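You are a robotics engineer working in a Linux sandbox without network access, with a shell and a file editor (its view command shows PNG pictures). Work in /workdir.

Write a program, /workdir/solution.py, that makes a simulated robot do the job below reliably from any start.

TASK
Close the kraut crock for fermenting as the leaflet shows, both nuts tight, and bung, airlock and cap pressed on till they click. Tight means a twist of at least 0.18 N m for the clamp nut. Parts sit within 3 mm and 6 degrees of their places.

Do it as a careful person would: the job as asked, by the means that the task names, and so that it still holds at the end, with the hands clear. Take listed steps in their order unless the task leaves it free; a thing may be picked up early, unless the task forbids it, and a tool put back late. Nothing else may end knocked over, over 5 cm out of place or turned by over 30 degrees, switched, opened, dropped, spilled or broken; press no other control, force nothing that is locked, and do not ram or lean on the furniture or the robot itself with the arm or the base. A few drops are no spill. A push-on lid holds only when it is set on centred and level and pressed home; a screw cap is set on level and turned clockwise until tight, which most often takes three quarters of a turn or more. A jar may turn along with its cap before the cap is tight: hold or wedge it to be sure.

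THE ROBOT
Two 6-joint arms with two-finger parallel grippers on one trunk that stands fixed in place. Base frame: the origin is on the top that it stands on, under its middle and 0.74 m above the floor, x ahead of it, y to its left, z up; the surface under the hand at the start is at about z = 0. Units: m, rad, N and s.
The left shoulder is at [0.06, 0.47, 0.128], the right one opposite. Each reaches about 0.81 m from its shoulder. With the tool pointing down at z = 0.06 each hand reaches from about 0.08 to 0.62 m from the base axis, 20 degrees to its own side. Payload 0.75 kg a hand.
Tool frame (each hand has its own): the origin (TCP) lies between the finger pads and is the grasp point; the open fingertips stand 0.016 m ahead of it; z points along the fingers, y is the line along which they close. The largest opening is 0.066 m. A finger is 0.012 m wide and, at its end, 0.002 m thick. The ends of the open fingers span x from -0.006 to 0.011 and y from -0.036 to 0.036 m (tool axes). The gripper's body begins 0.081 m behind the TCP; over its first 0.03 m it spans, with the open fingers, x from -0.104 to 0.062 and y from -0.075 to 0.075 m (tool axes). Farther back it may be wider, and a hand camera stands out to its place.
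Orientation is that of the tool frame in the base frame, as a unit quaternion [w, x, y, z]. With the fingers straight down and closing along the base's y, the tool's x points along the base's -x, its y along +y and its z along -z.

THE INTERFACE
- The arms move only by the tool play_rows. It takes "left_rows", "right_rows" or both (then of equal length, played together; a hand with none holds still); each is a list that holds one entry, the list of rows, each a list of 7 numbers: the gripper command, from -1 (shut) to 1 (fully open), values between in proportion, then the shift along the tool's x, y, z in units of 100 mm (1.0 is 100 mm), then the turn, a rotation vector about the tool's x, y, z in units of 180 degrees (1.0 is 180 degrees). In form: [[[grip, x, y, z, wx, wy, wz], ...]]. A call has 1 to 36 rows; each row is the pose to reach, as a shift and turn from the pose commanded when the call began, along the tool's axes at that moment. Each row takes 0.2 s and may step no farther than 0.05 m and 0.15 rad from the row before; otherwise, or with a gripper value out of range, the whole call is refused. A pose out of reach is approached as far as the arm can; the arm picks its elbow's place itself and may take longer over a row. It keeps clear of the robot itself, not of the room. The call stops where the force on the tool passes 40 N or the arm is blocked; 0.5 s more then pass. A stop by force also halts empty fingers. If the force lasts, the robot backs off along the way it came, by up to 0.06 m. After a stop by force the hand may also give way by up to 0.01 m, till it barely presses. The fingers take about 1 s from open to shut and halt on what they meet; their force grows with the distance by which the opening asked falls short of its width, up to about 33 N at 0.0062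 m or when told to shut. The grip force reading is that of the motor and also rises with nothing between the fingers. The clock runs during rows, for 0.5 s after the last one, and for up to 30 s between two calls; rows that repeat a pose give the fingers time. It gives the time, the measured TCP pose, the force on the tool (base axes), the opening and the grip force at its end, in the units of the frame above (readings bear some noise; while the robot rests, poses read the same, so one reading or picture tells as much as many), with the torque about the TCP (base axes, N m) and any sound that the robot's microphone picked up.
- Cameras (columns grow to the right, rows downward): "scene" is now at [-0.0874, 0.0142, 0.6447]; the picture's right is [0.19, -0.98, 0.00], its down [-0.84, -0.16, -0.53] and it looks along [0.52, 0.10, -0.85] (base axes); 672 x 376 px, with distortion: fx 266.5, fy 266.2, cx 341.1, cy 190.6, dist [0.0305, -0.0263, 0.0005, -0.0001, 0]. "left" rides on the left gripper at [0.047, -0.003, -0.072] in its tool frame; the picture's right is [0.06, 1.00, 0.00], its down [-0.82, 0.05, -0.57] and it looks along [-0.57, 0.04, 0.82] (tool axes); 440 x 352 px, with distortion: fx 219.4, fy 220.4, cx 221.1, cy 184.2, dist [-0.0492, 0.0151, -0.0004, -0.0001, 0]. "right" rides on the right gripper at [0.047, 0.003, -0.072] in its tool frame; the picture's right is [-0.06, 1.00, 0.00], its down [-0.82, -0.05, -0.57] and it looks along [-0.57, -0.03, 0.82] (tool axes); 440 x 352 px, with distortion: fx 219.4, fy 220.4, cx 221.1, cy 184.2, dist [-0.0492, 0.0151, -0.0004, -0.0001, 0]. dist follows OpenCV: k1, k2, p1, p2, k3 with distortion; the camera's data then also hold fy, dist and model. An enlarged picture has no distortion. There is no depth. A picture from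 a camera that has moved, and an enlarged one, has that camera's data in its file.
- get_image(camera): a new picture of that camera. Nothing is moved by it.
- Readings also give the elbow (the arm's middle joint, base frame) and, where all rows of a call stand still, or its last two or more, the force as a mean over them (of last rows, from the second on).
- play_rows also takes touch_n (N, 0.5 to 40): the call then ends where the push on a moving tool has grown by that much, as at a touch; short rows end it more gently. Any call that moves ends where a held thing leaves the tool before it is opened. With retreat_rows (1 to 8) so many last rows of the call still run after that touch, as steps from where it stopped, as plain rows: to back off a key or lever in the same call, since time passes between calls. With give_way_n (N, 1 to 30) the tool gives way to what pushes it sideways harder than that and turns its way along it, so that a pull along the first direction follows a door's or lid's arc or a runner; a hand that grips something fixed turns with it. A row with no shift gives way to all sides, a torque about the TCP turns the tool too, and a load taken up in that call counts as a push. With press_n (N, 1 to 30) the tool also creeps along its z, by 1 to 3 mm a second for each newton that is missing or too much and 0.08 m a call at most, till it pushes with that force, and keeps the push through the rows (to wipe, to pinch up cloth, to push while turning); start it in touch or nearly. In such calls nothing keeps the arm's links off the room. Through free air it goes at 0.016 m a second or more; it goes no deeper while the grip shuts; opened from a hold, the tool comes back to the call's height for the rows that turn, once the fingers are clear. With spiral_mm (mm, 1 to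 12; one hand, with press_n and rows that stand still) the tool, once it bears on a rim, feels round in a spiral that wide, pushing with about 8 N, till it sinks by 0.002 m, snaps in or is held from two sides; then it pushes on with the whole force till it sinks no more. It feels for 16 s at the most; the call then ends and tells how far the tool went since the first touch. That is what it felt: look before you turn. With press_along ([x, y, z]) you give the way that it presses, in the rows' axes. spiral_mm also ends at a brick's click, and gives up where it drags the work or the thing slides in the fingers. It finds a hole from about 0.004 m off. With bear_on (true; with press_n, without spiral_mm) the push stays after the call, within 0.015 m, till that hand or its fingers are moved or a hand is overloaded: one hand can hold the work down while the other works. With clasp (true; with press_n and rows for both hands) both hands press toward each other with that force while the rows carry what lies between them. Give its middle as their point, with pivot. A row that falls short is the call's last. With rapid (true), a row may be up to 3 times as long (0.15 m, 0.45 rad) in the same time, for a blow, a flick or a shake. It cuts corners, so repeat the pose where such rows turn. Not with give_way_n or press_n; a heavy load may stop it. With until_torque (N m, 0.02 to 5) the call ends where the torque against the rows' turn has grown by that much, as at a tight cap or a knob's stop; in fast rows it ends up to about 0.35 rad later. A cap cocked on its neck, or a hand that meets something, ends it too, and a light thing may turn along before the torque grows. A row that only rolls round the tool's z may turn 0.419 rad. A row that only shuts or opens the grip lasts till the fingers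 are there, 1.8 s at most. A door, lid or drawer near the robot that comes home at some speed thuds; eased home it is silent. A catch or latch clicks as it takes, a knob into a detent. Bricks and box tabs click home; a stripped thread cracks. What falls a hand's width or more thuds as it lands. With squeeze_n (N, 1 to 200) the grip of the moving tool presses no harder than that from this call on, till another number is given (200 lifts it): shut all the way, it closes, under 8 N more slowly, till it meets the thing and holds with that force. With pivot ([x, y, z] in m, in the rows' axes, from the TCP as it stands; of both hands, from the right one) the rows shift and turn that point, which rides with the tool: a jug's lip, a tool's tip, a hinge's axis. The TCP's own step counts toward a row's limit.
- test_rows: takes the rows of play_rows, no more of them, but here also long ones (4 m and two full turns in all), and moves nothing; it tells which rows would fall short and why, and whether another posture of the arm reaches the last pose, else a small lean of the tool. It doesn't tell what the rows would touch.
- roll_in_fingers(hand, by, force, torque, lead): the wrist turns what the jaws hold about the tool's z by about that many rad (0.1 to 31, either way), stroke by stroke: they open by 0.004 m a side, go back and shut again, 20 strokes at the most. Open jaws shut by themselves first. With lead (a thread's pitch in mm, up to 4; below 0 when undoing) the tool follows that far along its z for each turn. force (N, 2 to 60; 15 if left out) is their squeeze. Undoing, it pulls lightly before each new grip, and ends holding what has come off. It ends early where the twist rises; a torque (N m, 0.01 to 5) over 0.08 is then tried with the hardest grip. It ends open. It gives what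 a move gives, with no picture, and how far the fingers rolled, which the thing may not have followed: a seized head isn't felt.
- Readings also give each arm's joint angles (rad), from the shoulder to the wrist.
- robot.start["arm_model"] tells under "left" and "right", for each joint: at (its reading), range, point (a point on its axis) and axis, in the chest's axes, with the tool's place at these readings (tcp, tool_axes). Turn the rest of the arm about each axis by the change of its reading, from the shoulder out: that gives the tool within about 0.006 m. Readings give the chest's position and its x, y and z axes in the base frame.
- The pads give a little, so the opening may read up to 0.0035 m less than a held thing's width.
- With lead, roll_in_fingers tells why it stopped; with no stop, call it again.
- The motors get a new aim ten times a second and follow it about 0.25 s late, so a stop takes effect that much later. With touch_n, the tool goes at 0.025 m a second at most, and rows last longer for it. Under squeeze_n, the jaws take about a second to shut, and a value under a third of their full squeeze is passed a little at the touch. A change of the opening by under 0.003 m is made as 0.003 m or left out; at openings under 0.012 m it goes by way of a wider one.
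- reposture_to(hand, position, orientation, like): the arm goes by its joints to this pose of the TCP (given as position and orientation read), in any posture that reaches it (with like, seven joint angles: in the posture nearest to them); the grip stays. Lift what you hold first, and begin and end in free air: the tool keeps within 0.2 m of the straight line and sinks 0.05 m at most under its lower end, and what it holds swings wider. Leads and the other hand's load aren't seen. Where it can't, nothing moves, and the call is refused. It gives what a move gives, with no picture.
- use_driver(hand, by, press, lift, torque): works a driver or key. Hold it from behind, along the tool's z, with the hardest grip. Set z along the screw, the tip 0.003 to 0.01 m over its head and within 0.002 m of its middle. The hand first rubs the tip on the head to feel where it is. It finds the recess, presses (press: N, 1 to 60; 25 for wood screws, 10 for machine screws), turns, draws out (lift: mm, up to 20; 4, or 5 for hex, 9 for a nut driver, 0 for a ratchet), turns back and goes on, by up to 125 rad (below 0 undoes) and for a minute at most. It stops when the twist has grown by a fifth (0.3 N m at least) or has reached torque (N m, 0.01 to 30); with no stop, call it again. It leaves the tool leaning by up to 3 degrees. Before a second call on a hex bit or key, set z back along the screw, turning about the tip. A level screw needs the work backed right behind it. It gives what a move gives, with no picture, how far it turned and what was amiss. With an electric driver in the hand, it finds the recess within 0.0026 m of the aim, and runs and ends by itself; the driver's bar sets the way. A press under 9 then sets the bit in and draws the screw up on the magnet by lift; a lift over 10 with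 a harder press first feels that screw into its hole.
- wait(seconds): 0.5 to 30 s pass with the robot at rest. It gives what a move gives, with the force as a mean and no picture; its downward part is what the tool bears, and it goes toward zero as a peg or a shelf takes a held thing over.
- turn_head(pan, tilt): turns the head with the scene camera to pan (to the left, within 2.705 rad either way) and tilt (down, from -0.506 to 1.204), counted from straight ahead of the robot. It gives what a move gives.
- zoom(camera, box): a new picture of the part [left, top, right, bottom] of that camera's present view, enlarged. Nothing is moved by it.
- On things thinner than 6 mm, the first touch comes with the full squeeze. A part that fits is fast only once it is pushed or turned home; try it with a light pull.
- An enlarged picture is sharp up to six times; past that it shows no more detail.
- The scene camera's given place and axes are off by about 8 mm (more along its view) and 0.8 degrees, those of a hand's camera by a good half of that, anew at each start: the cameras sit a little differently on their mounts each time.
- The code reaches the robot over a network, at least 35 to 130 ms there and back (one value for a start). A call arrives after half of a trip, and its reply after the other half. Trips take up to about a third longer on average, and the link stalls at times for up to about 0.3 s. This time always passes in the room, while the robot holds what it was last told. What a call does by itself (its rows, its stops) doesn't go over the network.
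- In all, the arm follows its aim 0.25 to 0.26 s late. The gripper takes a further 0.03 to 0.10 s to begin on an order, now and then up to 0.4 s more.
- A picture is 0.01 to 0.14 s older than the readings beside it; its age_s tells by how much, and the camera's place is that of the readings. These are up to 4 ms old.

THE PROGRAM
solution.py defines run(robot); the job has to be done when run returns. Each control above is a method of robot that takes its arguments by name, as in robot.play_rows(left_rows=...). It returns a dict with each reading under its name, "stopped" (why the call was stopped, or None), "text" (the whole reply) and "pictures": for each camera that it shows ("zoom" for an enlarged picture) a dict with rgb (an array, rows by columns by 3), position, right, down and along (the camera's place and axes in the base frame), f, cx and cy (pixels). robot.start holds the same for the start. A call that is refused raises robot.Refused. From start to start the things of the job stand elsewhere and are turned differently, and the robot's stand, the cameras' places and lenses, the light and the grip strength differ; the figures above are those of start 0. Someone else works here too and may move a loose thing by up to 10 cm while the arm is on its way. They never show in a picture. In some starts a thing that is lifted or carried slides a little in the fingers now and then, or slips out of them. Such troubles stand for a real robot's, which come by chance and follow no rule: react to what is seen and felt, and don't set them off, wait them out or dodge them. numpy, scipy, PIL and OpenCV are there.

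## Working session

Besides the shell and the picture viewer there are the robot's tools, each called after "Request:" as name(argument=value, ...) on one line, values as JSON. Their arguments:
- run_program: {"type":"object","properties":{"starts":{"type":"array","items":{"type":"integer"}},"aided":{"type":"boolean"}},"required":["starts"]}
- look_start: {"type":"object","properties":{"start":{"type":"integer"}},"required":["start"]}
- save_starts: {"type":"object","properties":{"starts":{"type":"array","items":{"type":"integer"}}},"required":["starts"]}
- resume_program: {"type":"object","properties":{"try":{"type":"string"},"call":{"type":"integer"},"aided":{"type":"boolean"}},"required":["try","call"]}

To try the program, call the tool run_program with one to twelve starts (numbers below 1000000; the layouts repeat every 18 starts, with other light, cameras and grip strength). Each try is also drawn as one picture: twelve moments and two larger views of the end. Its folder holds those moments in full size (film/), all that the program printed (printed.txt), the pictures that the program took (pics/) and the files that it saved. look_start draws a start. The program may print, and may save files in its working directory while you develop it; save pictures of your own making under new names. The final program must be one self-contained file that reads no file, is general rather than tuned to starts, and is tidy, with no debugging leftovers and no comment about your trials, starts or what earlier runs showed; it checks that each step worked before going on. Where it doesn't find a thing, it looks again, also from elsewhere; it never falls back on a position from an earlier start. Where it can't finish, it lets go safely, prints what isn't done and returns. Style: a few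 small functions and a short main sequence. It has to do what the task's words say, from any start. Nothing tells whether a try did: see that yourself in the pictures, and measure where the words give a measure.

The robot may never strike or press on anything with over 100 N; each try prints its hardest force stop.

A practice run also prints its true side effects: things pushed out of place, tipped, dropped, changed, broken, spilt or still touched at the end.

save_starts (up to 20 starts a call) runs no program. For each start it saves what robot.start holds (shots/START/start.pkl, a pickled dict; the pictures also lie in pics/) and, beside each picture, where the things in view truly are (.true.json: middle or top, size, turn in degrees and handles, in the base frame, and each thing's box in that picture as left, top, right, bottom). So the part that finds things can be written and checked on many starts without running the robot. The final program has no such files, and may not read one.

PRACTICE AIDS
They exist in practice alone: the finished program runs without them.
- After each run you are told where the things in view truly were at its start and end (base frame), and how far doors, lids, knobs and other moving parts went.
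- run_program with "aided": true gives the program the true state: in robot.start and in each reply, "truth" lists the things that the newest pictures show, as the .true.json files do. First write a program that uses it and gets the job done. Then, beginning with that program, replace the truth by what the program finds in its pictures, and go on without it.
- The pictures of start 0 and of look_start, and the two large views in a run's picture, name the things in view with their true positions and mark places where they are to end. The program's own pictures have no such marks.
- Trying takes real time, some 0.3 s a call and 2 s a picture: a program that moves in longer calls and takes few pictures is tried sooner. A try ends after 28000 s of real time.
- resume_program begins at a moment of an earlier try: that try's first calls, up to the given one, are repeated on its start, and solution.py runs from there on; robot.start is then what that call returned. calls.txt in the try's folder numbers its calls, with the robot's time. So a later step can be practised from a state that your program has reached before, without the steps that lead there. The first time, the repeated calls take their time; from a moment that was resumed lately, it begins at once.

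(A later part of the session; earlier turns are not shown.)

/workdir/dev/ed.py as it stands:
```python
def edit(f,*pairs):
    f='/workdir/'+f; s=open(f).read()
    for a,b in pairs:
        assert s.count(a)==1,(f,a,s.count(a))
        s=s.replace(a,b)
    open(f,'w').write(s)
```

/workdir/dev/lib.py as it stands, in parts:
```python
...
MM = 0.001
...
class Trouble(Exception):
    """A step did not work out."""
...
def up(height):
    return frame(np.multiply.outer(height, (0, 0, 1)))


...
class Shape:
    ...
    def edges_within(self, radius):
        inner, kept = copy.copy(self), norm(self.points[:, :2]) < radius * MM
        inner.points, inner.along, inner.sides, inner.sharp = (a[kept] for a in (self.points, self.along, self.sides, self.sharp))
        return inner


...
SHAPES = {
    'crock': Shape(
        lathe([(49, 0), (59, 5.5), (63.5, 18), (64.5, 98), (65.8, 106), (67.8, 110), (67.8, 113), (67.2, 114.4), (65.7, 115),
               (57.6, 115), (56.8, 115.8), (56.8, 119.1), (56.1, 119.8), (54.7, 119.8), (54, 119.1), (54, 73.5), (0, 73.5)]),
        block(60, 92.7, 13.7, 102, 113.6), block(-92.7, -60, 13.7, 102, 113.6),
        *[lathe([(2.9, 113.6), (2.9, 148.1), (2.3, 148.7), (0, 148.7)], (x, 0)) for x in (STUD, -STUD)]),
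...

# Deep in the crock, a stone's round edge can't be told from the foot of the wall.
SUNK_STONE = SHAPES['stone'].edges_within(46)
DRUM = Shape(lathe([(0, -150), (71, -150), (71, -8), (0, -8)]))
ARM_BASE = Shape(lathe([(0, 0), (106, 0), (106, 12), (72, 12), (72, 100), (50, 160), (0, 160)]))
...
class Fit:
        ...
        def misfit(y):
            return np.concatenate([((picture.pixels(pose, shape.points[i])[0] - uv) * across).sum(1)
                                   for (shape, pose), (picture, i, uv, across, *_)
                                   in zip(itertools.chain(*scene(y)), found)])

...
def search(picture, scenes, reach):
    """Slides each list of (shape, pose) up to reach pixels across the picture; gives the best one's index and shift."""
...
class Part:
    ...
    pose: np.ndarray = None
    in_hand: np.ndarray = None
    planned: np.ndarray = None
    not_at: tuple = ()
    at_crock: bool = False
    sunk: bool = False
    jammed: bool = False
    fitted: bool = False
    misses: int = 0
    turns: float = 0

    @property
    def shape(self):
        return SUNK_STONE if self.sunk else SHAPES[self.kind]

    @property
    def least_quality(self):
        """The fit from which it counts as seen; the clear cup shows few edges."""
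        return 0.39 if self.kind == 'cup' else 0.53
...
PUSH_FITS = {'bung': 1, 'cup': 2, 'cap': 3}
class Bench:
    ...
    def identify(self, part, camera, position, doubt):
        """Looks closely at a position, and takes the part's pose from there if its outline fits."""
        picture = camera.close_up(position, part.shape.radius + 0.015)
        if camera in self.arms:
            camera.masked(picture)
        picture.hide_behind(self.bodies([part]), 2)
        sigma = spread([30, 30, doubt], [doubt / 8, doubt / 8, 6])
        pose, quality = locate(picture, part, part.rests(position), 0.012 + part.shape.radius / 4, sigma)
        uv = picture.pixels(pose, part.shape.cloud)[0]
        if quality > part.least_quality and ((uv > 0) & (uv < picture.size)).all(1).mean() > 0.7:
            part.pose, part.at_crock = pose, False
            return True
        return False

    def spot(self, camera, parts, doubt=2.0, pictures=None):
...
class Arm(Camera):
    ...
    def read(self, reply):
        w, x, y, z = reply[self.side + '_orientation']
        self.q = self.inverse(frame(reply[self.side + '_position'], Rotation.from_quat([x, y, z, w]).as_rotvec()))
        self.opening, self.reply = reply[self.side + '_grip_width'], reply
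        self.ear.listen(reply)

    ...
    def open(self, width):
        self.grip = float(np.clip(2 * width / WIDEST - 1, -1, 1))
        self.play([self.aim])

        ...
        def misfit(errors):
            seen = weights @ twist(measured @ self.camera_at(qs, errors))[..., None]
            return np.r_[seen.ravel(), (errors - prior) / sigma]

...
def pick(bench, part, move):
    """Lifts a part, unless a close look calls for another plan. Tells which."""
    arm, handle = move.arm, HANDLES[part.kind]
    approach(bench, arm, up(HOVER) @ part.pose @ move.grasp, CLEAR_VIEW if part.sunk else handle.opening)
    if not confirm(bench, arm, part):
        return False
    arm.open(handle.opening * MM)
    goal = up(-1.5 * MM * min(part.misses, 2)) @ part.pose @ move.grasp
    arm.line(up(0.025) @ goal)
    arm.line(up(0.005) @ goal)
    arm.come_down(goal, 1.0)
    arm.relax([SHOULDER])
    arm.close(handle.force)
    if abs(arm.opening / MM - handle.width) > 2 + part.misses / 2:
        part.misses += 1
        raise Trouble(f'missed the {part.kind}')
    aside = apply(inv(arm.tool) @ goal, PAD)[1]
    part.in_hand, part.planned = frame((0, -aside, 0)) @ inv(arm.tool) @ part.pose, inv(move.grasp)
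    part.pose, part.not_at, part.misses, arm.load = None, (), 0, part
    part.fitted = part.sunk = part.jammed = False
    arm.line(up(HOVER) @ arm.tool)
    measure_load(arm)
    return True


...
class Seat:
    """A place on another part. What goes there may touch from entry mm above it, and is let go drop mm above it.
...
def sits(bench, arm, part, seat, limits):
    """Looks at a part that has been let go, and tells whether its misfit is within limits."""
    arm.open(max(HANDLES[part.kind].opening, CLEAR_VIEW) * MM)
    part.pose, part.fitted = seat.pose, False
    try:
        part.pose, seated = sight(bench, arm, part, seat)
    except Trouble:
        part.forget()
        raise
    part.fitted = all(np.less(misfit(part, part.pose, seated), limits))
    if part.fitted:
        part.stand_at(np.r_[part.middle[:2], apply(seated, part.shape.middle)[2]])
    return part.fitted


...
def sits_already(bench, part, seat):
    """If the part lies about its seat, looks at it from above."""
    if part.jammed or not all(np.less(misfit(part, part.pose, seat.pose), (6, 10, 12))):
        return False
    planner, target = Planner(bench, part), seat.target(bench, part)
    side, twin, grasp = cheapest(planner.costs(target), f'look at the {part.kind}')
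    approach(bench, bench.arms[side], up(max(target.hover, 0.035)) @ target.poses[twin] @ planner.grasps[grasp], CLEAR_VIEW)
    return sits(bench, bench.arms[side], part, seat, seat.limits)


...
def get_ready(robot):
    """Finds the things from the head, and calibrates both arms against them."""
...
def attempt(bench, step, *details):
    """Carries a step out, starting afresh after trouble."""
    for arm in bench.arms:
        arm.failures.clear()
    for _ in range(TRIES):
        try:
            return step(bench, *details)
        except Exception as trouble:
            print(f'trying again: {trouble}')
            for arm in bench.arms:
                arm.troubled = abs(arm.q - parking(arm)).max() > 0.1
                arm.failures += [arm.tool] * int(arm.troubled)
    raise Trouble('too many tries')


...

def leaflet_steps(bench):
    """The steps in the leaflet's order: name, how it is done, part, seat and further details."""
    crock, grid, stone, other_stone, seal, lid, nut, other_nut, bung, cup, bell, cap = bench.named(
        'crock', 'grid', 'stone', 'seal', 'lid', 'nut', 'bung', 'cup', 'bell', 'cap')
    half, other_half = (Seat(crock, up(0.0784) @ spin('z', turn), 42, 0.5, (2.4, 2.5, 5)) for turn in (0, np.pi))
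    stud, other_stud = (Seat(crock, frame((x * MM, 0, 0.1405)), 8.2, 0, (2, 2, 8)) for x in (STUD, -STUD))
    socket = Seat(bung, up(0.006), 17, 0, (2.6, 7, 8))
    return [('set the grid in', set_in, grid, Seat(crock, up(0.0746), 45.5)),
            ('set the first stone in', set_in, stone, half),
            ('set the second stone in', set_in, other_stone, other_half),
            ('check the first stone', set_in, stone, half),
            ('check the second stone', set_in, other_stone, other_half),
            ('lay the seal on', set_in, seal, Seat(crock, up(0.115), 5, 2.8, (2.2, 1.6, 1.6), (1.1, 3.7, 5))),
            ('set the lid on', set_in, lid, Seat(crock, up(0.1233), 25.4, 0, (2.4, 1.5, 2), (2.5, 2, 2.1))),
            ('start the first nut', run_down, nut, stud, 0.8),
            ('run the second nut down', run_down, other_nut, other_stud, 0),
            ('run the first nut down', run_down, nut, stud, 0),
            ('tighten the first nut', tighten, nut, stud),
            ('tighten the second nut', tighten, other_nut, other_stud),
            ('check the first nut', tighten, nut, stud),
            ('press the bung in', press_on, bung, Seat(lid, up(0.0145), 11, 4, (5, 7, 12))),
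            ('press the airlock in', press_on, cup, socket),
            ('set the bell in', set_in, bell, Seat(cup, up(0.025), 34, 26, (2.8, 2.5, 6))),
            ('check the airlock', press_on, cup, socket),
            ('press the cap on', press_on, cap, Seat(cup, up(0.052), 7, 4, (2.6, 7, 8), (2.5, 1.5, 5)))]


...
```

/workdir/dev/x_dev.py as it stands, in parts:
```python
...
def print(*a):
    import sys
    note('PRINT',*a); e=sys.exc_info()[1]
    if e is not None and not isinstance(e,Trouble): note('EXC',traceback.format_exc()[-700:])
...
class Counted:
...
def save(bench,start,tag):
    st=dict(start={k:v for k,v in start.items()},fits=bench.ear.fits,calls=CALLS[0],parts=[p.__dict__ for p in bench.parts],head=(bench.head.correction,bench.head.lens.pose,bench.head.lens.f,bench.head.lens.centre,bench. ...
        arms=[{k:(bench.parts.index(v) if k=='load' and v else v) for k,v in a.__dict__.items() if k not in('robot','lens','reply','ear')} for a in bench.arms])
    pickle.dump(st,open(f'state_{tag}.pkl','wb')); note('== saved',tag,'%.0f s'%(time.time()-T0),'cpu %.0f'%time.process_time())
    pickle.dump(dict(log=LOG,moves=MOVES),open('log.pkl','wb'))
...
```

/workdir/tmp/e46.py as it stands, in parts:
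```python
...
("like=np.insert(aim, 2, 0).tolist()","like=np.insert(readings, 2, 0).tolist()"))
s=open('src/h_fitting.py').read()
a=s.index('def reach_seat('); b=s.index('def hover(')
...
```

```bash
cd /workdir && grep -n 'saved again2' runs/048_start177/notes.txt; awk '/saved again2/{f=1} f' runs/048_start177/notes.txt | sed -E 's/ +/ /g; s/ trim.*//' | cut -c1-150; cat > tmp/c1.py <<'E'
import re,glob,numpy as np
for d in sorted(glob.glob('runs/04[468]_start*')):
    T=open(d+'/notes.txt').read()
    if 'saved again2' not in T and 'saved bell' not in T: continue
    T=T[T.rindex('saved again2') if 'saved again2' in T else T.rindex('saved bell'):].split('\n'); o=[]
    for l in T:
        m=re.search(r'sight cap.*own \S+ \[([^\]]*)\].*mis \[([^\]]*)\]',l)
        if m:
            z=float(m[1].split()[2]); e=float(m[2].split()[1])
            if e<3: o.append('%.1f(%.1f)'%(e,z-200))
        elif 'SOUND' in l: o.append(' '.join(re.findall('snap|pop|thud|click',l)).upper())
        elif 'press 0 ' in l: o.append('|press')
        elif 'PRINT' in l: o.append('RETRY')
    print(d[5:],*o)
E
python3 tmp/c1.py
```

```text
210:[1523] == saved again2 1972 s cpu 241
[1523] == saved again2 1972 s cpu 241
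[1541] picked cap right cost 3.3 lean 20 w 38.8 [ 1.1 -0. 0.9 -0.1 0.8 0.2]
[1546] sight cap r 0.87 0.87 own 1.00/0.00 [ 4.3 6.1 223.2] mis [ 7.3 21.8 0.5]
[1549] sight cap r 0.87 0.88 own 0.97/0.00 [ -0.2 -0.5 216.7] mis [ 1. 15.5 0.5]
[1559] sight cap r 0.88 0.89 own 1.00/0.00 [ 0.6 -0.7 203.5] mis [0.5 2.3 0.5]
[1561] SOUND heard: snap
[1565] sight cap r 0.85 0.89 own 1.00/1.00 [ 1.1 -0.8 201.7] mis [0.7 0.4 0.2]
[1571] sight cap r 0.85 0.89 own 1.00/0.96 [ 1.2 -0.8 201.7] mis [0.6 0.4 0.4]
[1576] press 0 [0.8 1. 4.6] Fz 12.3
[1577] press 4 [0.7 0.9 4.2] Fz 20.2
[1582] sight cap r 0.86 0.89 own 1.00/0.98 [ 1.2 -0.7 201.8] mis [0.6 0.5 0.4]
[1582] == saved cap 2045 s cpu 255
044_start126 0.8(2.0) 0.8(2.0) |press SNAP -0.6(0.6)
044_start129 2.5(3.7) 0.7(1.9) 0.8(1.9) |press SNAP -0.4(0.7)
044_start130 0.2(1.4) SNAP 0.7(1.8)
044_start131 RETRY 0.6(1.6) 0.6(1.5) |press SNAP -0.6(0.4)
044_start132 0.5(1.7) 0.7(1.9) |press SNAP -0.5(0.7)
044_start134 RETRY 0.4(1.6) 0.5(1.8) 0.5(1.7) |press SNAP -0.6(0.6)
044_start136 0.5(1.8) 0.6(1.8) 0.5(1.7) |press SNAP POP SNAP POP -0.8(0.4) -0.8(0.3) |press -0.8(0.4) -0.8(0.4) |press -0.8(0.3) RETRY 0.4(1.6) 0.5(1.8) |press 0.5(1.8) 0.6(1.8) |press 0.5(1.7) 0.5(1.6) |press 0.5(1.6) RETRY 0.4(1.6) 0.4(1.7) |press 0.4(1.7) 0.5(1.7) |press 0.4(1.7) 0.5(1.8) |press 0.5(1.7) RETRY 0.7(1.9) 0.6(1.8) |press 0.6(1.8) 0.7(1.9) |press 0.6(1.9) 0.7(1.9) |press 0.6(1.8) RETRY 0.4(1.5) 0.2(1.4) |press 0.3(1.5) 0.2(1.4) |press 0.2(1.4) 0.2(1.5) |press 0.2(1.4) RETRY 0.6(1.7) 0.9(1.8) 1.1(2.1) |press 0.8(2.0) 0.7(1.9) |press -0.2(0.9) -0.3(0.8) |press -0.3(0.8) RETRY 2.9(4.1) 0.4(1.6) 0.5(1.8) |press 0.4(1.7) 0.6(1.8) |press 0.7(1.9) 0.7(1.9) |press 0.6(1.9) RETRY 0.5(1.7) 0.5(1.7) |press 0.5(1.7) 0.5(1.7) |press 0.4(1.6) 0.5(1.7) |press 0.5(1.7) RETRY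 0.3(1.6) 0.2(1.4) |press 0.3(1.5) 0.3(1.5) |press 0.2(1.4) 0.2(1.4) |press 0.3(1.5) RETRY 0.3(1.5) 0.4(1.6) |press -0.7(0.4) -0.7(0.3) |press 0.3(1.6) 0.3(1.5) |press 0.6(1.6) RETRY 2.3(3.7) 0.2(1.4) 0.6(1.6) |press 0.5(1.5) 0.4(1.5) |press 0.5(1.5) 0.5(1.5) |press 0.5(1.5) RETRY 1.3(2.7) 0.6(1.8) 0.2(1.5) |press 0.3(1.5) 0.2(1.5) |press 0.2(1.5) 0.2(1.4) |press -0.6(0.3) RETRY
044_start137 0.9(2.0) 0.7(1.9) |press SNAP -0.6(0.6)
044_start138 0.4(1.8) 0.5(1.9) |press SNAP -0.9(0.5)
044_start139 1.8(3.0) 0.8(1.9) 0.7(1.8) |press SNAP -0.4(0.6)
044_start142 1.6(2.8) 0.6(1.6) 0.6(1.6) |press SNAP -0.3(0.6)
044_start143 RETRY 0.6(1.8) 0.6(1.8) |press SNAP -0.3(0.8)
046_start158 RETRY 0.8(2.1) 0.4(1.7) |press SNAP -0.6(0.6) -0.6(0.6) |press POP SNAP -0.6(0.6) |press POP SNAP -0.6(0.6) |press
046_start159 2.2(3.3) 0.6(1.6) 0.6(1.7) |press SNAP -0.5(0.6) -0.4(0.6) |press POP SNAP -0.6(0.4) |press -0.5(0.4) |press
046_start160 RETRY RETRY RETRY RETRY RETRY RETRY RETRY RETRY RETRY RETRY RETRY RETRY
046_start162 0.6(1.9) 0.5(1.7) 0.8(1.9) |press SNAP -0.6(0.6) -0.6(0.6) |press 0.9(1.9) |press 0.9(1.9) |press
046_start163 2.4(3.5) 0.5(1.6) 0.5(1.6) |press SNAP -0.7(0.4) -0.7(0.4) |press POP SNAP -0.7(0.3) |press -0.7(0.3) |press
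046_start164 0.0(1.2) 0.6(1.7) 0.3(1.5) |press SNAP -0.7(0.4) -0.7(0.4) |press POP SNAP -0.6(0.5) |press -0.6(0.5) |press POP -0.6(0.5) -0.9(0.2) |press -0.8(0.3) -0.6(0.6) |press SNAP -0.7(0.4)
046_start165 0.5(1.4) 0.7(1.6) 0.7(1.6) |press SNAP -0.3(0.6) -0.3(0.5) |press POP SNAP -0.3(0.5) |press -0.4(0.4) |press POP -0.6(0.3) -0.5(0.3) |press 0.4(1.4) 0.5(1.5) |press SNAP -0.5(0.4)
046_start166 0.4(1.4) 0.6(1.7) 0.7(1.7) |press SNAP -0.4(0.7) -0.3(0.8) |press POP SNAP -0.6(0.5) |press POP -0.7(0.4) -0.7(0.4) |press -0.6(0.5) -0.9(0.3) |press SNAP -1.0(0.2) -0.7(0.4) |press POP -0.9(0.3) -0.8(0.4) |press -0.7(0.4) -1.0(0.1) |press SNAP -1.1(0.1)
046_start167 RETRY 2.2(3.3) 0.4(1.5) 0.5(1.7) |press SNAP POP 0.6(1.7) 0.1(1.2) |press SNAP -0.8(0.3) -0.1(0.8) |press -0.6(0.6) |press POP -0.4(0.6) -0.5(0.6) |press -0.6(0.5) -1.3(-0.3) |press SNAP -0.8(0.2) -0.6(0.6) |press POP -0.1(1.3) 0.6(1.7) |press -0.5(0.6) -1.2(-0.1) |press SNAP -0.9(0.2)
048_start168 0.7(1.9) 0.5(1.8) 0.6(1.9) |press SNAP -0.6(0.7)
048_start169 0.3(1.7) 0.5(1.9) |press SNAP -0.6(0.8)
048_start170 2.6(3.9) 0.6(1.8) 0.3(1.5) |press SNAP -0.8(0.4)
048_start171 0.6(1.8) 0.7(1.8) |press SNAP -0.4(0.7)
048_start172 0.7(2.2) 0.6(2.0) 0.6(2.1) |press SNAP -0.5(0.9)
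048_start173 1.9(3.1) 0.4(1.6) 0.5(1.6) |press SNAP POP SNAP -0.8(0.3)
048_start174 0.3(1.6) 0.3(1.7) |press SNAP -0.8(0.5)
048_start175 0.5(1.6) 0.6(1.7) |press SNAP POP SNAP -0.6(0.5)
048_start176 0.6(1.8) 0.5(1.7) |press SNAP -0.8(0.5)
048_start177 2.3(3.5) SNAP 0.4(1.7) 0.4(1.7) |press 0.5(1.8)
048_start178 0.4(1.6) 0.5(1.6) |press SNAP -0.7(0.5)
048_start179 0.7(1.8) 0.8(1.8) |press SNAP -0.3(0.6)
```

```bash
cd /workdir
python3 - <<'E'
import sys; sys.path.insert(0,'dev'); from ed import edit
edit('src/b_shapes.py',("""# Deep in the crock, a stone's round edge can't be told from the foot of the wall.
SUNK_STONE = SHAPES['stone'].edges_within(46)
""","""# Deep in the crock, a stone's round edge can't be told from the foot of the wall; the top of its flat face shows well.
SUNK_STONE = SHAPES['stone'].edges_within(46)
SUNK_STONE.sharp |= np.isclose(SUNK_STONE.points[:, 2], 14.25 * MM)
"""))
edit('src/d_parts.py',("    misses: int = 0\n","    misses: int = 0\n    lifts: int = 0\n"))
edit('src/g_handling.py',("""    part.fitted = part.sunk = part.jammed = False
""","""    part.fitted = part.sunk = part.jammed = False
    part.lifts += 1
"""))
edit('src/h_fitting.py',('''    """Looks at a part that has been let go, and tells whether its misfit is within limits."""''',
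'''    """Looks at a part that has been let go, and tells whether its misfit is within limits.

    A cap that stands proud is not home, whatever was heard.
    """'''),
("""    part.fitted = all(np.less(misfit(part, part.pose, seated), limits))
    if part.fitted:
""","""    error = misfit(part, part.pose, seated)
    if part.kind == 'cap' and error[1] > 0.1:
        bench.ear.fits = min(bench.ear.fits, PUSH_FITS['cup'])
    part.fitted = all(np.less(error, limits))
    if part.fitted:
"""),
("(6, 10, 12)","(8, 10, 12)"))
edit('src/z_main.py',('''    """Carries a step out, starting afresh after trouble."""''','''    """Carries a step out, starting afresh after trouble. Tells whether it worked."""'''),
("""            return step(bench, *details)
""","""            step(bench, *details)
            return True
"""),
("    raise Trouble('too many tries')\n","    return False\n"),
('''def leaflet_steps(bench):
''','''def stone_checks(*pair):
    """Setting one stone in may push the other aside, so they are checked in turn until one needs no moving."""
    for count, (stone, seat) in enumerate(pair * 4):
        lifts = stone.lifts
        yield 'check a stone', set_in, stone, seat
        if count and stone.lifts == lifts:
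            return


def leaflet_steps(bench):
'''),
("(2.4, 2.5, 5)) for turn","(2.1, 2.5, 5)) for turn"))
s=open('src/z_main.py').read()
a=s.index("    return [('set the grid in'"); 
s=s[:a]+'''    yield 'set the grid in', set_in, grid, Seat(crock, up(0.0746), 45.5, 0, (2.3, 2.5, 4.5))
    yield 'set the first stone in', set_in, stone, half
    yield 'set the second stone in', set_in, other_stone, other_half
    yield from stone_checks((stone, half), (other_stone, other_half))
    yield 'lay the seal on', set_in, seal, Seat(crock, up(0.115), 5, 2.8, (2.2, 1.6, 1.6), (1.1, 3.7, 5))
    yield 'set the lid on', set_in, lid, Seat(crock, up(0.1233), 25.4, 0, (2.4, 1.5, 2), (2.5, 2, 2.1))
    yield 'start the first nut', run_down, nut, stud, 0.8
    yield 'run the second nut down', run_down, other_nut, other_stud, 0
    yield 'run the first nut down', run_down, nut, stud, 0
    yield 'tighten the first nut', tighten, nut, stud
    yield 'tighten the second nut', tighten, other_nut, other_stud
    yield 'check the first nut', tighten, nut, stud
    yield 'press the bung in', press_on, bung, Seat(lid, up(0.0145), 11, 4, (5, 7, 12))
    yield 'press the airlock in', press_on, cup, socket
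    yield 'set the bell in', set_in, bell, Seat(cup, up(0.025), 34, 26, (2.8, 2.5, 6))
    yield 'check the airlock', press_on, cup, socket
    yield 'press the cap on', press_on, cap, Seat(cup, up(0.052), 7, 4, (2.6, 7, 8), (2.5, 1.5, 5))


def run(robot):
    try:
        bench = get_ready(robot)
    except (Trouble, robot.Refused) as trouble:
        print(f'nothing is done: {trouble}')
        return
    undone = []
    for name, *step in leaflet_steps(bench):
        if undone or not attempt(bench, fit_part, *step):
            undone.append(name)
    if not attempt(bench, clear_hands):
        undone.append('take the hands away')
    print('not done: ' + ', '.join(undone) if undone else 'the crock is closed')
'''
open('src/z_main.py','w').write(s)
E
cat > dev/x_r.py <<'E'
_run,_attempt,_steps,NAME=run,attempt,leaflet_steps,['']
TAGS={'set the grid in':'grid','set the first stone in':'stone1','set the second stone in':'stone2','check a stone':'chk','lay the seal on':'seal','set the lid on':'lid','start the first nut':'start1','run the second nut down':'run2','run the first nut down':'run1','tighten the first nut':'tight1','tighten the second nut':'tight2','check the first nut':'again1','press the bung in':'bung','press the airlock in':'cup','set the bell in':'bell','check the airlock':'again2','press the cap on':'cap'}
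def leaflet_steps(bench):
    save(bench,bench.head.robot.start,'ready')
    for step in _steps(bench):
        NAME[0]=TAGS[step[0]]; yield step
    NAME[0]='end'
def attempt(bench,*a):
    ok=_attempt(bench,*a); save(bench,bench.head.robot.start,NAME[0] if ok else 'exc'); return ok
def run(robot): _run(Counted(robot))
E
python3 build.py dev/x_dev.py dev/x_r.py && python3 -c "
import sys; sys.path.insert(0,'dev'); import lib; print(lib.SUNK_STONE.sharp.sum(), lib.SHAPES['stone'].sharp.sum())"
grep -h 'sight grid' runs/04[468]_start*/notes.txt | grep -o 'mis \[[^]]*\]' | tr -d 'mis[]' | awk '$2<2.5{print $1}' | sort -n | tail -12 | tr '\n' ' '; python3 -m pyflakes dev/lib.py 2>&1 | head
```

```text
18 6
1.4 1.4 1.4 1.4 1.5 1.5 1.5 1.6 1.9 2.4 2.5 2.8 
python3.13: No module named pyflakes
```

Request:
run_program(starts=[180,181,182,183,184,185,186,187,188,189,190,191])

```text
start 180: the program ran to its end; ended at 2634 s after 1436 calls; force stops 0; side effects: none; picture: runs/049_start180/film.png
truly, at the start (base frame, m): kraut crock middle [0.299, 0.114, 0.075], turned -105.0 degrees; pressing grid middle [0.235, 0.333, 0.019], turned 171.0 degrees; weight stone middle [0.457, 0.386, 0.016], turned -103.0 degrees; weight stone middle [0.472, 0.165, 0.016], turned 37.0 degrees; rubber seal middle [0.405, 0.564, 0.004], turned 166.0 degrees; crock lid middle [0.376, -0.151, 0.013], turned -91.0 degrees; airlock bell middle [0.497, 0.054, 0.015], turned -60.0 degrees; clamp nut middle [0.069, 0.177, 0.008], turned -13.0 degrees; clamp nut middle [0.422, 0.051, 0.008], turned 4.0 degrees; rubber bung middle [0.267, -0.229, 0.012], turned -174.0 degrees; airlock cup middle [0.155, 0.061, 0.017], turned -36.0 degrees; dust cap middle [0.149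, -0.288, 0.006], turned -39.0 degrees; airlock holder middle [0.235, -0.07, 0.012], turned -90.0 degrees; kraut crock leaflet middle [0.644, 0.1, 0.133], turned -90.0 degrees
truly, at the end (base frame, m): kraut crock middle [0.297, 0.114, 0.075], turned -106.0 degrees; pressing grid middle [0.297, 0.113, 0.094], turned 155.0 degrees; weight stone middle [0.269, 0.121, 0.094], turned 74.0 degrees; weight stone middle [0.325, 0.106, 0.094], turned -105.0 degrees; rubber seal middle [0.298, 0.113, 0.119], turned 88.0 degrees; crock lid middle [0.297, 0.113, 0.136], turned -105.0 degrees; airlock bell middle [0.298, 0.112, 0.183], turned -94.0 degrees; clamp nut middle [0.319, 0.191, 0.142], turned -118.0 degrees; clamp nut middle [0.275, 0.037, 0.142], turned -151.0 degrees; rubber bung middle [0.297, 0.113, 0.149], turned 81.0 degrees; airlock cup middle [0.297, 0.114, 0.173], turned -123.0 degrees; dust cap middle [0.297, 0.114, 0.2], turned -31.0 degrees

start 181: the program ran to its end; ended at 3368 s after 1819 calls; force stops 0; side effects: none; picture: runs/049_start181/film.png
truly, at the start (base frame, m): kraut crock middle [0.461, 0.095, 0.075], turned 88.0 degrees; pressing grid middle [0.232, 0.26, 0.019], turned 97.0 degrees; weight stone middle [0.35, 0.167, 0.016], turned -88.0 degrees; weight stone middle [0.422, 0.331, 0.016], turned 18.0 degrees; rubber seal middle [0.333, 0.573, 0.004], turned -20.0 degrees; crock lid middle [0.472, -0.156, 0.013], turned 90.0 degrees; airlock bell middle [0.345, -0.22, 0.015], turned -108.0 degrees; clamp nut middle [0.568, 0.203, 0.008], turned -91.0 degrees; clamp nut middle [0.153, 0.05, 0.008], turned 45.0 degrees; rubber bung middle [0.245, 0.108, 0.012], turned 124.0 degrees; airlock cup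 middle [0.308, -0.149, 0.017], turned 40.0 degrees; dust cap middle [0.187, -0.159, 0.006], turned 2.0 degrees; airlock holder middle [0.285, -0.02, 0.012], turned -90.0 degrees
truly, at the end (base frame, m): kraut crock middle [0.456, 0.095, 0.075], turned 88.0 degrees; pressing grid middle [0.457, 0.094, 0.094], turned -55.0 degrees; weight stone middle [0.428, 0.096, 0.094], turned 88.0 degrees; weight stone middle [0.487, 0.093, 0.094], turned -93.0 degrees; rubber seal middle [0.457, 0.094, 0.119], turned -17.0 degrees; crock lid middle [0.457, 0.094, 0.136], turned 87.0 degrees; airlock bell middle [0.457, 0.093, 0.183], turned -141.0 degrees; clamp nut middle [0.453, 0.015, 0.142], turned -156.0 degrees; clamp nut middle [0.46, 0.175, 0.142], turned 46.0 degrees; rubber bung middle [0.457, 0.094, 0.148], turned 101.0 degrees; airlock cup middle [0.457, 0.094, 0.173], turned 72.0 degrees; dust cap middle [0.457, 0.094, 0.2], turned -70.0 degrees

start 182: the program ran to its end; ended at 3071 s after 1681 calls; force stops 0; side effects: none; picture: runs/049_start182/film.png
truly, at the start (base frame, m): kraut crock middle [0.365, 0.05, 0.075], turned -90.0 degrees; pressing grid middle [0.107, 0.156, 0.019], turned 27.0 degrees; weight stone middle [0.409, 0.253, 0.016], turned -79.0 degrees; weight stone middle [0.306, 0.223, 0.016], turned -101.0 degrees; rubber seal middle [0.479, 0.481, 0.004], turned 24.0 degrees; crock lid middle [0.466, -0.273, 0.013], turned -108.0 degrees; airlock bell middle [0.188, -0.074, 0.015], turned 55.0 degrees; clamp nut middle [0.554, 0.221, 0.008], turned -30.0 degrees; clamp nut middle [0.476, 0.164, 0.008], turned 98.0 degrees; rubber bung middle [0.33, -0.249, 0.012], turned 12.0 degrees; airlock cup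 middle [0.527, -0.106, 0.017], turned 140.0 degrees; dust cap middle [0.282, -0.421, 0.006], turned 138.0 degrees; airlock holder middle [0.285, -0.12, 0.012], turned -90.0 degrees; kraut crock leaflet middle [0.694, 0.05, 0.133], turned -90.0 degrees
truly, at the end (base frame, m): kraut crock middle [0.366, 0.05, 0.075], turned -91.0 degrees; pressing grid middle [0.367, 0.05, 0.094], turned 92.0 degrees; weight stone middle [0.337, 0.051, 0.094], turned 88.0 degrees; weight stone middle [0.394, 0.049, 0.094], turned -91.0 degrees; rubber seal middle [0.365, 0.051, 0.119], turned -16.0 degrees; crock lid middle [0.366, 0.05, 0.136], turned 89.0 degrees; airlock bell middle [0.367, 0.049, 0.183], turned 123.0 degrees; clamp nut middle [0.367, 0.13, 0.142], turned 39.0 degrees; clamp nut middle [0.365, -0.03, 0.142], turned -168.0 degrees; rubber bung middle [0.366, 0.05, 0.149], turned 29.0 degrees; airlock cup middle [0.366, 0.05, 0.173], turned -72.0 degrees; dust cap middle [0.366, 0.05, 0.2], turned 129.0 degrees; airlock holder middle [0.285, -0.12, 0.012], turned -90.0 degrees

start 183: the program ran to its end; ended at 3097 s after 1690 calls; force stops 0; side effects: none; picture: runs/049_start183/film.png
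truly, at the start (base frame, m): kraut crock middle [0.403, 0.069, 0.075], turned -97.0 degrees; pressing grid middle [0.195, 0.205, 0.019], turned 172.0 degrees; weight stone middle [0.527, 0.113, 0.016], turned 83.0 degrees; weight stone middle [0.228, 0.357, 0.016], turned 69.0 degrees; rubber seal middle [0.476, 0.409, 0.004], turned -87.0 degrees; crock lid middle [0.434, -0.217, 0.013], turned 85.0 degrees; airlock bell middle [0.154, -0.252, 0.015], turned -23.0 degrees; clamp nut middle [0.088, -0.082, 0.008], turned -64.0 degrees; clamp nut middle [0.244, -0.011, 0.008], turned -121.0 degrees; rubber bung middle [0.248, -0.343, 0.012], turned 110.0 degrees; airlock cup middle [0.157, -0.074, 0.017], turned -136.0 degrees; dust cap middle [0.249, -0.227, 0.006], turned -59.0 degrees; airlock holder middle [0.285, -0.12, 0.012], turned -90.0 degrees; kraut crock leaflet middle [0.681, 0.006, 0.133], turned -92.0 degrees
truly, at the end (base frame, m): kraut crock middle [0.404, 0.067, 0.075], turned -101.0 degrees; pressing grid middle [0.404, 0.065, 0.094], turned -96.0 degrees; weight stone middle [0.433, 0.06, 0.094], turned -101.0 degrees; weight stone middle [0.376, 0.072, 0.094], turned 78.0 degrees; rubber seal middle [0.405, 0.066, 0.119], turned -59.0 degrees; crock lid middle [0.405, 0.066, 0.136], turned 79.0 degrees; airlock bell middle [0.403, 0.067, 0.183], turned 25.0 degrees; clamp nut middle [0.389, -0.012, 0.142], turned 146.0 degrees; clamp nut middle [0.419, 0.145, 0.142], turned -158.0 degrees; rubber bung middle [0.405, 0.066, 0.149], turned -98.0 degrees; airlock cup middle [0.405, 0.066, 0.173], turned 81.0 degrees; dust cap middle [0.405, 0.066, 0.2], turned -28.0 degrees; airlock holder middle [0.285, -0.12, 0.012], turned -90.0 degrees

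start 184: the program ran to its end; ended at 5870 s after 3433 calls; force stops 41, the hardest at 50 N; side effects: none; picture: runs/049_start184/film.png
truly, at the start (base frame, m): kraut crock middle [0.329, 0.05, 0.075], turned 158.0 degrees; pressing grid middle [0.234, 0.246, 0.019], turned 35.0 degrees; weight stone middle [0.454, 0.256, 0.016], turned 120.0 degrees; weight stone middle [0.502, 0.06, 0.016], turned -87.0 degrees; rubber seal middle [0.273, 0.46, 0.004], turned 23.0 degrees; crock lid middle [0.431, -0.269, 0.013], turned -85.0 degrees; airlock bell middle [0.505, -0.039, 0.015], turned -140.0 degrees; clamp nut middle [0.126, -0.105, 0.008], turned -167.0 degrees; clamp nut middle [0.139, -0.169, 0.008], turned -48.0 degrees; rubber bung middle [0.403, -0.085, 0.012], turned -113.0 degrees; airlock cup middle [0.23, -0.425, 0.017], turned 87.0 degrees; dust cap middle [0.198, -0.296, 0.006], turned -91.0 degrees; airlock holder middle [0.235, -0.17, 0.012], turned -90.0 degrees; kraut crock leaflet middle [0.644, 0.0, 0.133], turned -90.0 degrees
truly, at the end (base frame, m): kraut crock middle [0.332, 0.054, 0.075], turned 159.0 degrees; pressing grid middle [0.332, 0.054, 0.094], turned 24.0 degrees; weight stone middle [0.322, 0.027, 0.094], turned 159.0 degrees; weight stone middle [0.343, 0.08, 0.094], turned -21.0 degrees; rubber seal middle [0.333, 0.054, 0.119], turned -38.0 degrees; crock lid middle [0.333, 0.055, 0.136], turned 158.0 degrees; airlock bell middle [0.335, 0.056, 0.183], turned 34.0 degrees; clamp nut middle [0.258, 0.083, 0.142], turned 140.0 degrees; clamp nut middle [0.407, 0.025, 0.142], turned -176.0 degrees; rubber bung middle [0.333, 0.055, 0.148], turned -99.0 degrees; airlock cup middle [0.333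, 0.055, 0.173], turned -89.0 degrees; dust cap middle [0.333, 0.055, 0.201], turned -108.0 degrees; airlock holder middle [0.235, -0.17, 0.012], turned -90.0 degrees

start 185: the program ran to its end; ended at 1441 s after 928 calls; force stops 0; side effects: none; picture: runs/049_start185/film.png
truly, at the start (base frame, m): kraut crock middle [0.448, -0.029, 0.075], turned -152.0 degrees; pressing grid middle [0.196, 0.306, 0.019], turned -97.0 degrees; weight stone middle [0.247, 0.157, 0.016], turned 174.0 degrees; weight stone middle [0.511, 0.144, 0.016], turned -24.0 degrees; rubber seal middle [0.509, 0.304, 0.004], turned -89.0 degrees; crock lid middle [0.463, -0.34, 0.013], turned 81.0 degrees; airlock bell middle [0.23, -0.459, 0.015], turned -45.0 degrees; clamp nut middle [0.288, -0.129, 0.008], turned 90.0 degrees; clamp nut middle [0.274, -0.049, 0.008], turned -69.0 degrees; rubber bung middle [0.208, -0.235, 0.012], turned -151.0 degrees; airlock cup middle [0.363, -0.183, 0.017], turned 113.0 degrees; dust cap middle [0.142, -0.296, 0.006], turned 150.0 degrees; airlock holder middle [0.285, -0.22, 0.012], turned -90.0 degrees
truly, at the end (base frame, m): kraut crock middle [0.448, -0.029, 0.075], turned -152.0 degrees; pressing grid middle [0.449, -0.03, 0.094], turned -149.0 degrees; weight stone middle [0.434, -0.004, 0.094], turned 29.0 degrees; weight stone middle [0.463, -0.054, 0.094], turned -151.0 degrees; rubber seal middle [0.277, 0.077, 0.004], turned -118.0 degrees; crock lid middle [0.463, -0.34, 0.013], turned 81.0 degrees; airlock bell middle [0.23, -0.459, 0.015], turned -45.0 degrees; clamp nut middle [0.288, -0.129, 0.008], turned 90.0 degrees; clamp nut middle [0.274, -0.049, 0.008], turned -69.0 degrees; rubber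 bung middle [0.208, -0.235, 0.012], turned -151.0 degrees; airlock cup middle [0.363, -0.183, 0.017], turned 113.0 degrees; dust cap middle [0.142, -0.296, 0.006], turned 150.0 degrees; airlock holder middle [0.285, -0.22, 0.012], turned -90.0 degrees

start 186: the program ran to its end; ended at 3262 s after 1796 calls; force stops 1, the hardest at 40 N; side effects: none; picture: runs/049_start186/film.png
truly, at the start (base frame, m): kraut crock middle [0.495, 0.113, 0.075], turned 90.0 degrees; pressing grid middle [0.251, 0.23, 0.019], turned -166.0 degrees; weight stone middle [0.383, 0.315, 0.016], turned -8.0 degrees; weight stone middle [0.365, 0.105, 0.016], turned -76.0 degrees; rubber seal middle [0.323, 0.478, 0.004], turned -128.0 degrees; crock lid middle [0.44, -0.115, 0.013], turned 74.0 degrees; airlock bell middle [0.241, -0.269, 0.015], turned 8.0 degrees; clamp nut middle [0.133, 0.329, 0.008], turned 30.0 degrees; clamp nut middle [0.241, 0.018, 0.008], turned 84.0 degrees; rubber bung middle [0.265, 0.114, 0.012], turned 125.0 degrees; airlock cup middle [0.154, -0.162, 0.017], turned -79.0 degrees; dust cap middle [0.371, -0.385, 0.006], turned -32.0 degrees; airlock holder middle [0.285, -0.12, 0.012], turned -90.0 degrees; kraut crock leaflet middle [0.692, 0.051, 0.133], turned -90.0 degrees
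truly, at the end (base frame, m): kraut crock middle [0.488, 0.11, 0.075], turned 90.0 degrees; pressing grid middle [0.489, 0.108, 0.094], turned 175.0 degrees; weight stone middle [0.518, 0.11, 0.094], turned -90.0 degrees; weight stone middle [0.458, 0.11, 0.094], turned 90.0 degrees; rubber seal middle [0.488, 0.109, 0.119], turned -106.0 degrees; crock lid middle [0.488, 0.109, 0.136], turned -89.0 degrees; airlock bell middle [0.489, 0.108, 0.183], turned 13.0 degrees; clamp nut middle [0.488, 0.03, 0.142], turned 166.0 degrees; clamp nut middle [0.488, 0.19, 0.142], turned 68.0 degrees; rubber bung middle [0.488, 0.109, 0.149], turned 125.0 degrees; airlock cup middle [0.488, 0.109, 0.173], turned 82.0 degrees; dust cap middle [0.488, 0.109, 0.2], turned 28.0 degrees; airlock holder middle [0.285, -0.12, 0.012], turned -90.0 degrees

start 187: the program ran to its end; ended at 2478 s after 1411 calls; force stops 0; side effects: none; picture: runs/049_start187/film.png
truly, at the start (base frame, m): kraut crock middle [0.372, 0.152, 0.075], turned -1.0 degrees; pressing grid middle [0.184, 0.326, 0.019], turned -66.0 degrees; weight stone middle [0.329, 0.32, 0.016], turned -54.0 degrees; weight stone middle [0.421, 0.366, 0.016], turned 77.0 degrees; rubber seal middle [0.303, 0.554, 0.004], turned -64.0 degrees; crock lid middle [0.37, -0.151, 0.013], turned -86.0 degrees; airlock bell middle [0.124, -0.326, 0.015], turned 85.0 degrees; clamp nut middle [0.16, 0.029, 0.008], turned -18.0 degrees; clamp nut middle [0.194, 0.158, 0.008], turned -134.0 degrees; rubber bung middle [0.484, -0.12, 0.012], turned -7.0 degrees; airlock cup middle [0.415, 0.023, 0.017], turned -171.0 degrees; dust cap middle [0.149, -0.193, 0.006], turned -138.0 degrees; airlock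 holder middle [0.235, -0.07, 0.012], turned -90.0 degrees; kraut crock leaflet middle [0.644, 0.1, 0.133], turned -90.0 degrees
truly, at the end (base frame, m): kraut crock middle [0.372, 0.154, 0.075], turned -1.0 degrees; pressing grid middle [0.372, 0.153, 0.094], turned -53.0 degrees; weight stone middle [0.373, 0.183, 0.094], turned 0.0 degrees; weight stone middle [0.372, 0.124, 0.094], turned 179.0 degrees; rubber seal middle [0.372, 0.153, 0.119], turned -133.0 degrees; crock lid middle [0.373, 0.153, 0.136], turned 179.0 degrees; airlock bell middle [0.374, 0.152, 0.183], turned -6.0 degrees; clamp nut middle [0.292, 0.155, 0.142], turned -126.0 degrees; clamp nut middle [0.452, 0.152, 0.142], turned -9.0 degrees; rubber bung middle [0.373, 0.153, 0.149], turned 141.0 degrees; airlock cup middle [0.373, 0.153, 0.173], turned 49.0 degrees; dust cap middle [0.373, 0.153, 0.2], turned 22.0 degrees

start 188: the program ran to its end; ended at 3312 s after 1869 calls; force stops 1, the hardest at 40 N; side effects: none; picture: runs/049_start188/film.png
truly, at the start (base frame, m): kraut crock middle [0.403, -0.073, 0.075], turned -89.0 degrees; pressing grid middle [0.241, 0.071, 0.019], turned -167.0 degrees; weight stone middle [0.432, 0.102, 0.016], turned -75.0 degrees; weight stone middle [0.189, 0.222, 0.016], turned -89.0 degrees; rubber seal middle [0.401, 0.317, 0.004], turned 159.0 degrees; crock lid middle [0.442, -0.393, 0.013], turned -21.0 degrees; airlock bell middle [0.112, -0.185, 0.015], turned -163.0 degrees; clamp nut middle [0.169, -0.279, 0.008], turned 76.0 degrees; clamp nut middle [0.091, -0.28, 0.008], turned -70.0 degrees; rubber bung middle [0.233, -0.149, 0.012], turned -122.0 degrees; airlock cup middle [0.416, -0.221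, 0.017], turned 17.0 degrees; dust cap middle [0.176, -0.391, 0.006], turned -115.0 degrees; airlock holder middle [0.235, -0.27, 0.012], turned -90.0 degrees; kraut crock leaflet middle [0.62, -0.038, 0.133], turned -92.0 degrees
truly, at the end (base frame, m): kraut crock middle [0.404, -0.073, 0.075], turned -89.0 degrees; pressing grid middle [0.403, -0.072, 0.094], turned 172.0 degrees; weight stone middle [0.374, -0.072, 0.094], turned 90.0 degrees; rubber seal middle [0.405, -0.072, 0.119], turned 139.0 degrees; crock lid middle [0.404, -0.072, 0.136], turned 91.0 degrees; airlock bell middle [0.404, -0.071, 0.183], turned 127.0 degrees; clamp nut middle [0.403, 0.007, 0.142], turned 140.0 degrees; clamp nut middle [0.405, -0.153, 0.142], turned 159.0 degrees; rubber bung middle [0.404, -0.072, 0.149], turned -131.0 degrees; airlock cup middle [0.404, -0.072, 0.173], turned -96.0 degrees; dust cap middle [0.404, -0.072, 0.2], turned 75.0 degrees; airlock holder middle [0.235, -0.27, 0.012], turned -90.0 degrees

start 189: the program ran to its end; ended at 2775 s after 1604 calls; force stops 0; side effects: none; picture: runs/049_start189/film.png
truly, at the start (base frame, m): kraut crock middle [0.377, 0.075, 0.075], turned -95.0 degrees; pressing grid middle [0.143, 0.203, 0.019], turned -21.0 degrees; weight stone middle [0.524, 0.157, 0.016], turned 152.0 degrees; weight stone middle [0.516, 0.273, 0.016], turned 169.0 degrees; rubber seal middle [0.478, 0.458, 0.004], turned 78.0 degrees; crock lid middle [0.474, -0.182, 0.013], turned 101.0 degrees; airlock bell middle [0.306, -0.235, 0.015], turned 72.0 degrees; clamp nut middle [0.411, 0.229, 0.008], turned -89.0 degrees; clamp nut middle [0.211, -0.04, 0.008], turned -169.0 degrees; rubber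 bung middle [0.521, 0.031, 0.012], turned 47.0 degrees; airlock cup middle [0.162, -0.336, 0.017], turned -154.0 degrees; dust cap middle [0.168, -0.162, 0.006], turned -66.0 degrees; airlock holder middle [0.285, -0.12, 0.012], turned -90.0 degrees; kraut crock leaflet middle [0.694, 0.05, 0.133], turned -90.0 degrees
truly, at the end (base frame, m): kraut crock middle [0.377, 0.072, 0.075], turned -98.0 degrees; weight stone middle [0.408, 0.068, 0.094], turned -98.0 degrees; weight stone middle [0.349, 0.077, 0.094], turned 82.0 degrees; rubber seal middle [0.377, 0.072, 0.119], turned 22.0 degrees; crock lid middle [0.377, 0.072, 0.136], turned -98.0 degrees; airlock bell middle [0.379, 0.07, 0.183], turned 63.0 degrees; clamp nut middle [0.389, 0.152, 0.142], turned 146.0 degrees; clamp nut middle [0.366, -0.007, 0.142], turned 73.0 degrees; rubber bung middle [0.377, 0.072, 0.149], turned 178.0 degrees; airlock cup middle [0.377, 0.072, 0.173], turned 60.0 degrees; dust cap middle [0.377, 0.072, 0.2], turned 34.0 degrees; airlock holder middle [0.285, -0.12, 0.012], turned -90.0 degrees

start 190: the program ran to its end; ended at 3047 s after 1748 calls; force stops 0; side effects: none; picture: runs/049_start190/film.png
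truly, at the start (base frame, m): kraut crock middle [0.411, 0.154, 0.075], turned 131.0 degrees; pressing grid middle [0.097, 0.207, 0.019], turned -172.0 degrees; weight stone middle [0.47, 0.336, 0.016], turned -143.0 degrees; weight stone middle [0.343, 0.362, 0.016], turned -1.0 degrees; rubber seal middle [0.36, 0.501, 0.004], turned -28.0 degrees; crock lid middle [0.42, -0.137, 0.013], turned -91.0 degrees; airlock bell middle [0.158, -0.359, 0.015], turned 20.0 degrees; clamp nut middle [0.294, -0.119, 0.008], turned -104.0 degrees; clamp nut middle [0.21, 0.124, 0.008], turned 40.0 degrees; rubber bung middle [0.142, -0.063, 0.012], turned 4.0 degrees; airlock cup middle [0.093, -0.141, 0.017], turned 135.0 degrees; dust cap middle [0.378, -0.304, 0.006], turned -170.0 degrees; airlock holder middle [0.235, -0.07, 0.012], turned -90.0 degrees; kraut crock leaflet middle [0.652, 0.12, 0.133], turned -90.0 degrees
truly, at the end (base frame, m): kraut crock middle [0.41, 0.153, 0.075], turned 129.0 degrees; weight stone middle [0.388, 0.134, 0.094], turned 129.0 degrees; weight stone middle [0.433, 0.171, 0.094], turned -51.0 degrees; rubber seal middle [0.41, 0.153, 0.119], turned -95.0 degrees; crock lid middle [0.41, 0.153, 0.136], turned -52.0 degrees; airlock bell middle [0.411, 0.151, 0.183], turned -120.0 degrees; clamp nut middle [0.36, 0.216, 0.142], turned 173.0 degrees; clamp nut middle [0.459, 0.09, 0.142], turned -21.0 degrees; rubber bung middle [0.41, 0.153, 0.149], turned -57.0 degrees; airlock cup middle [0.41, 0.153, 0.173], turned 60.0 degrees; dust cap middle [0.41, 0.153, 0.2], turned -52.0 degrees

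start 191: the program ran to its end; ended at 2789 s after 1609 calls; force stops 0; side effects: none; picture: runs/049_start191/film.png
truly, at the start (base frame, m): kraut crock middle [0.358, 0.087, 0.075], turned -86.0 degrees; pressing grid middle [0.499, 0.071, 0.019], turned -180.0 degrees; weight stone middle [0.506, 0.396, 0.016], turned 79.0 degrees; weight stone middle [0.526, 0.25, 0.016], turned 139.0 degrees; rubber seal middle [0.301, 0.437, 0.004], turned 153.0 degrees; crock lid middle [0.475, -0.26, 0.013], turned -9.0 degrees; airlock bell middle [0.202, -0.201, 0.015], turned 110.0 degrees; clamp nut middle [0.348, -0.056, 0.008], turned 121.0 degrees; clamp nut middle [0.244, 0.263, 0.008], turned 34.0 degrees; rubber bung middle [0.245, 0.118, 0.012], turned 169.0 degrees; airlock cup middle [0.193, -0.387, 0.017], turned 31.0 degrees; dust cap middle [0.093, -0.167, 0.006], turned 165.0 degrees; airlock holder middle [0.285, -0.12, 0.012], turned -90.0 degrees; kraut crock leaflet middle [0.699, 0.032, 0.133], turned -91.0 degrees
truly, at the end (base frame, m): kraut crock middle [0.351, 0.086, 0.075], turned -92.0 degrees; pressing grid middle [0.35, 0.085, 0.094], turned 68.0 degrees; weight stone middle [0.322, 0.086, 0.094], turned 89.0 degrees; weight stone middle [0.38, 0.085, 0.094], turned -91.0 degrees; rubber seal middle [0.35, 0.086, 0.119], turned 93.0 degrees; crock lid middle [0.35, 0.086, 0.136], turned 88.0 degrees; airlock bell middle [0.351, 0.084, 0.183], turned 120.0 degrees; clamp nut middle [0.353, 0.165, 0.142], turned -174.0 degrees; clamp nut middle [0.349, 0.006, 0.142], turned -98.0 degrees; rubber bung middle [0.35, 0.086, 0.148], turned 39.0 degrees; airlock cup middle [0.35, 0.086, 0.173], turned -84.0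 degrees; dust cap middle [0.35, 0.086, 0.2], turned -166.0 degrees; airlock holder middle [0.285, -0.12, 0.012], turned -90.0 degrees
```

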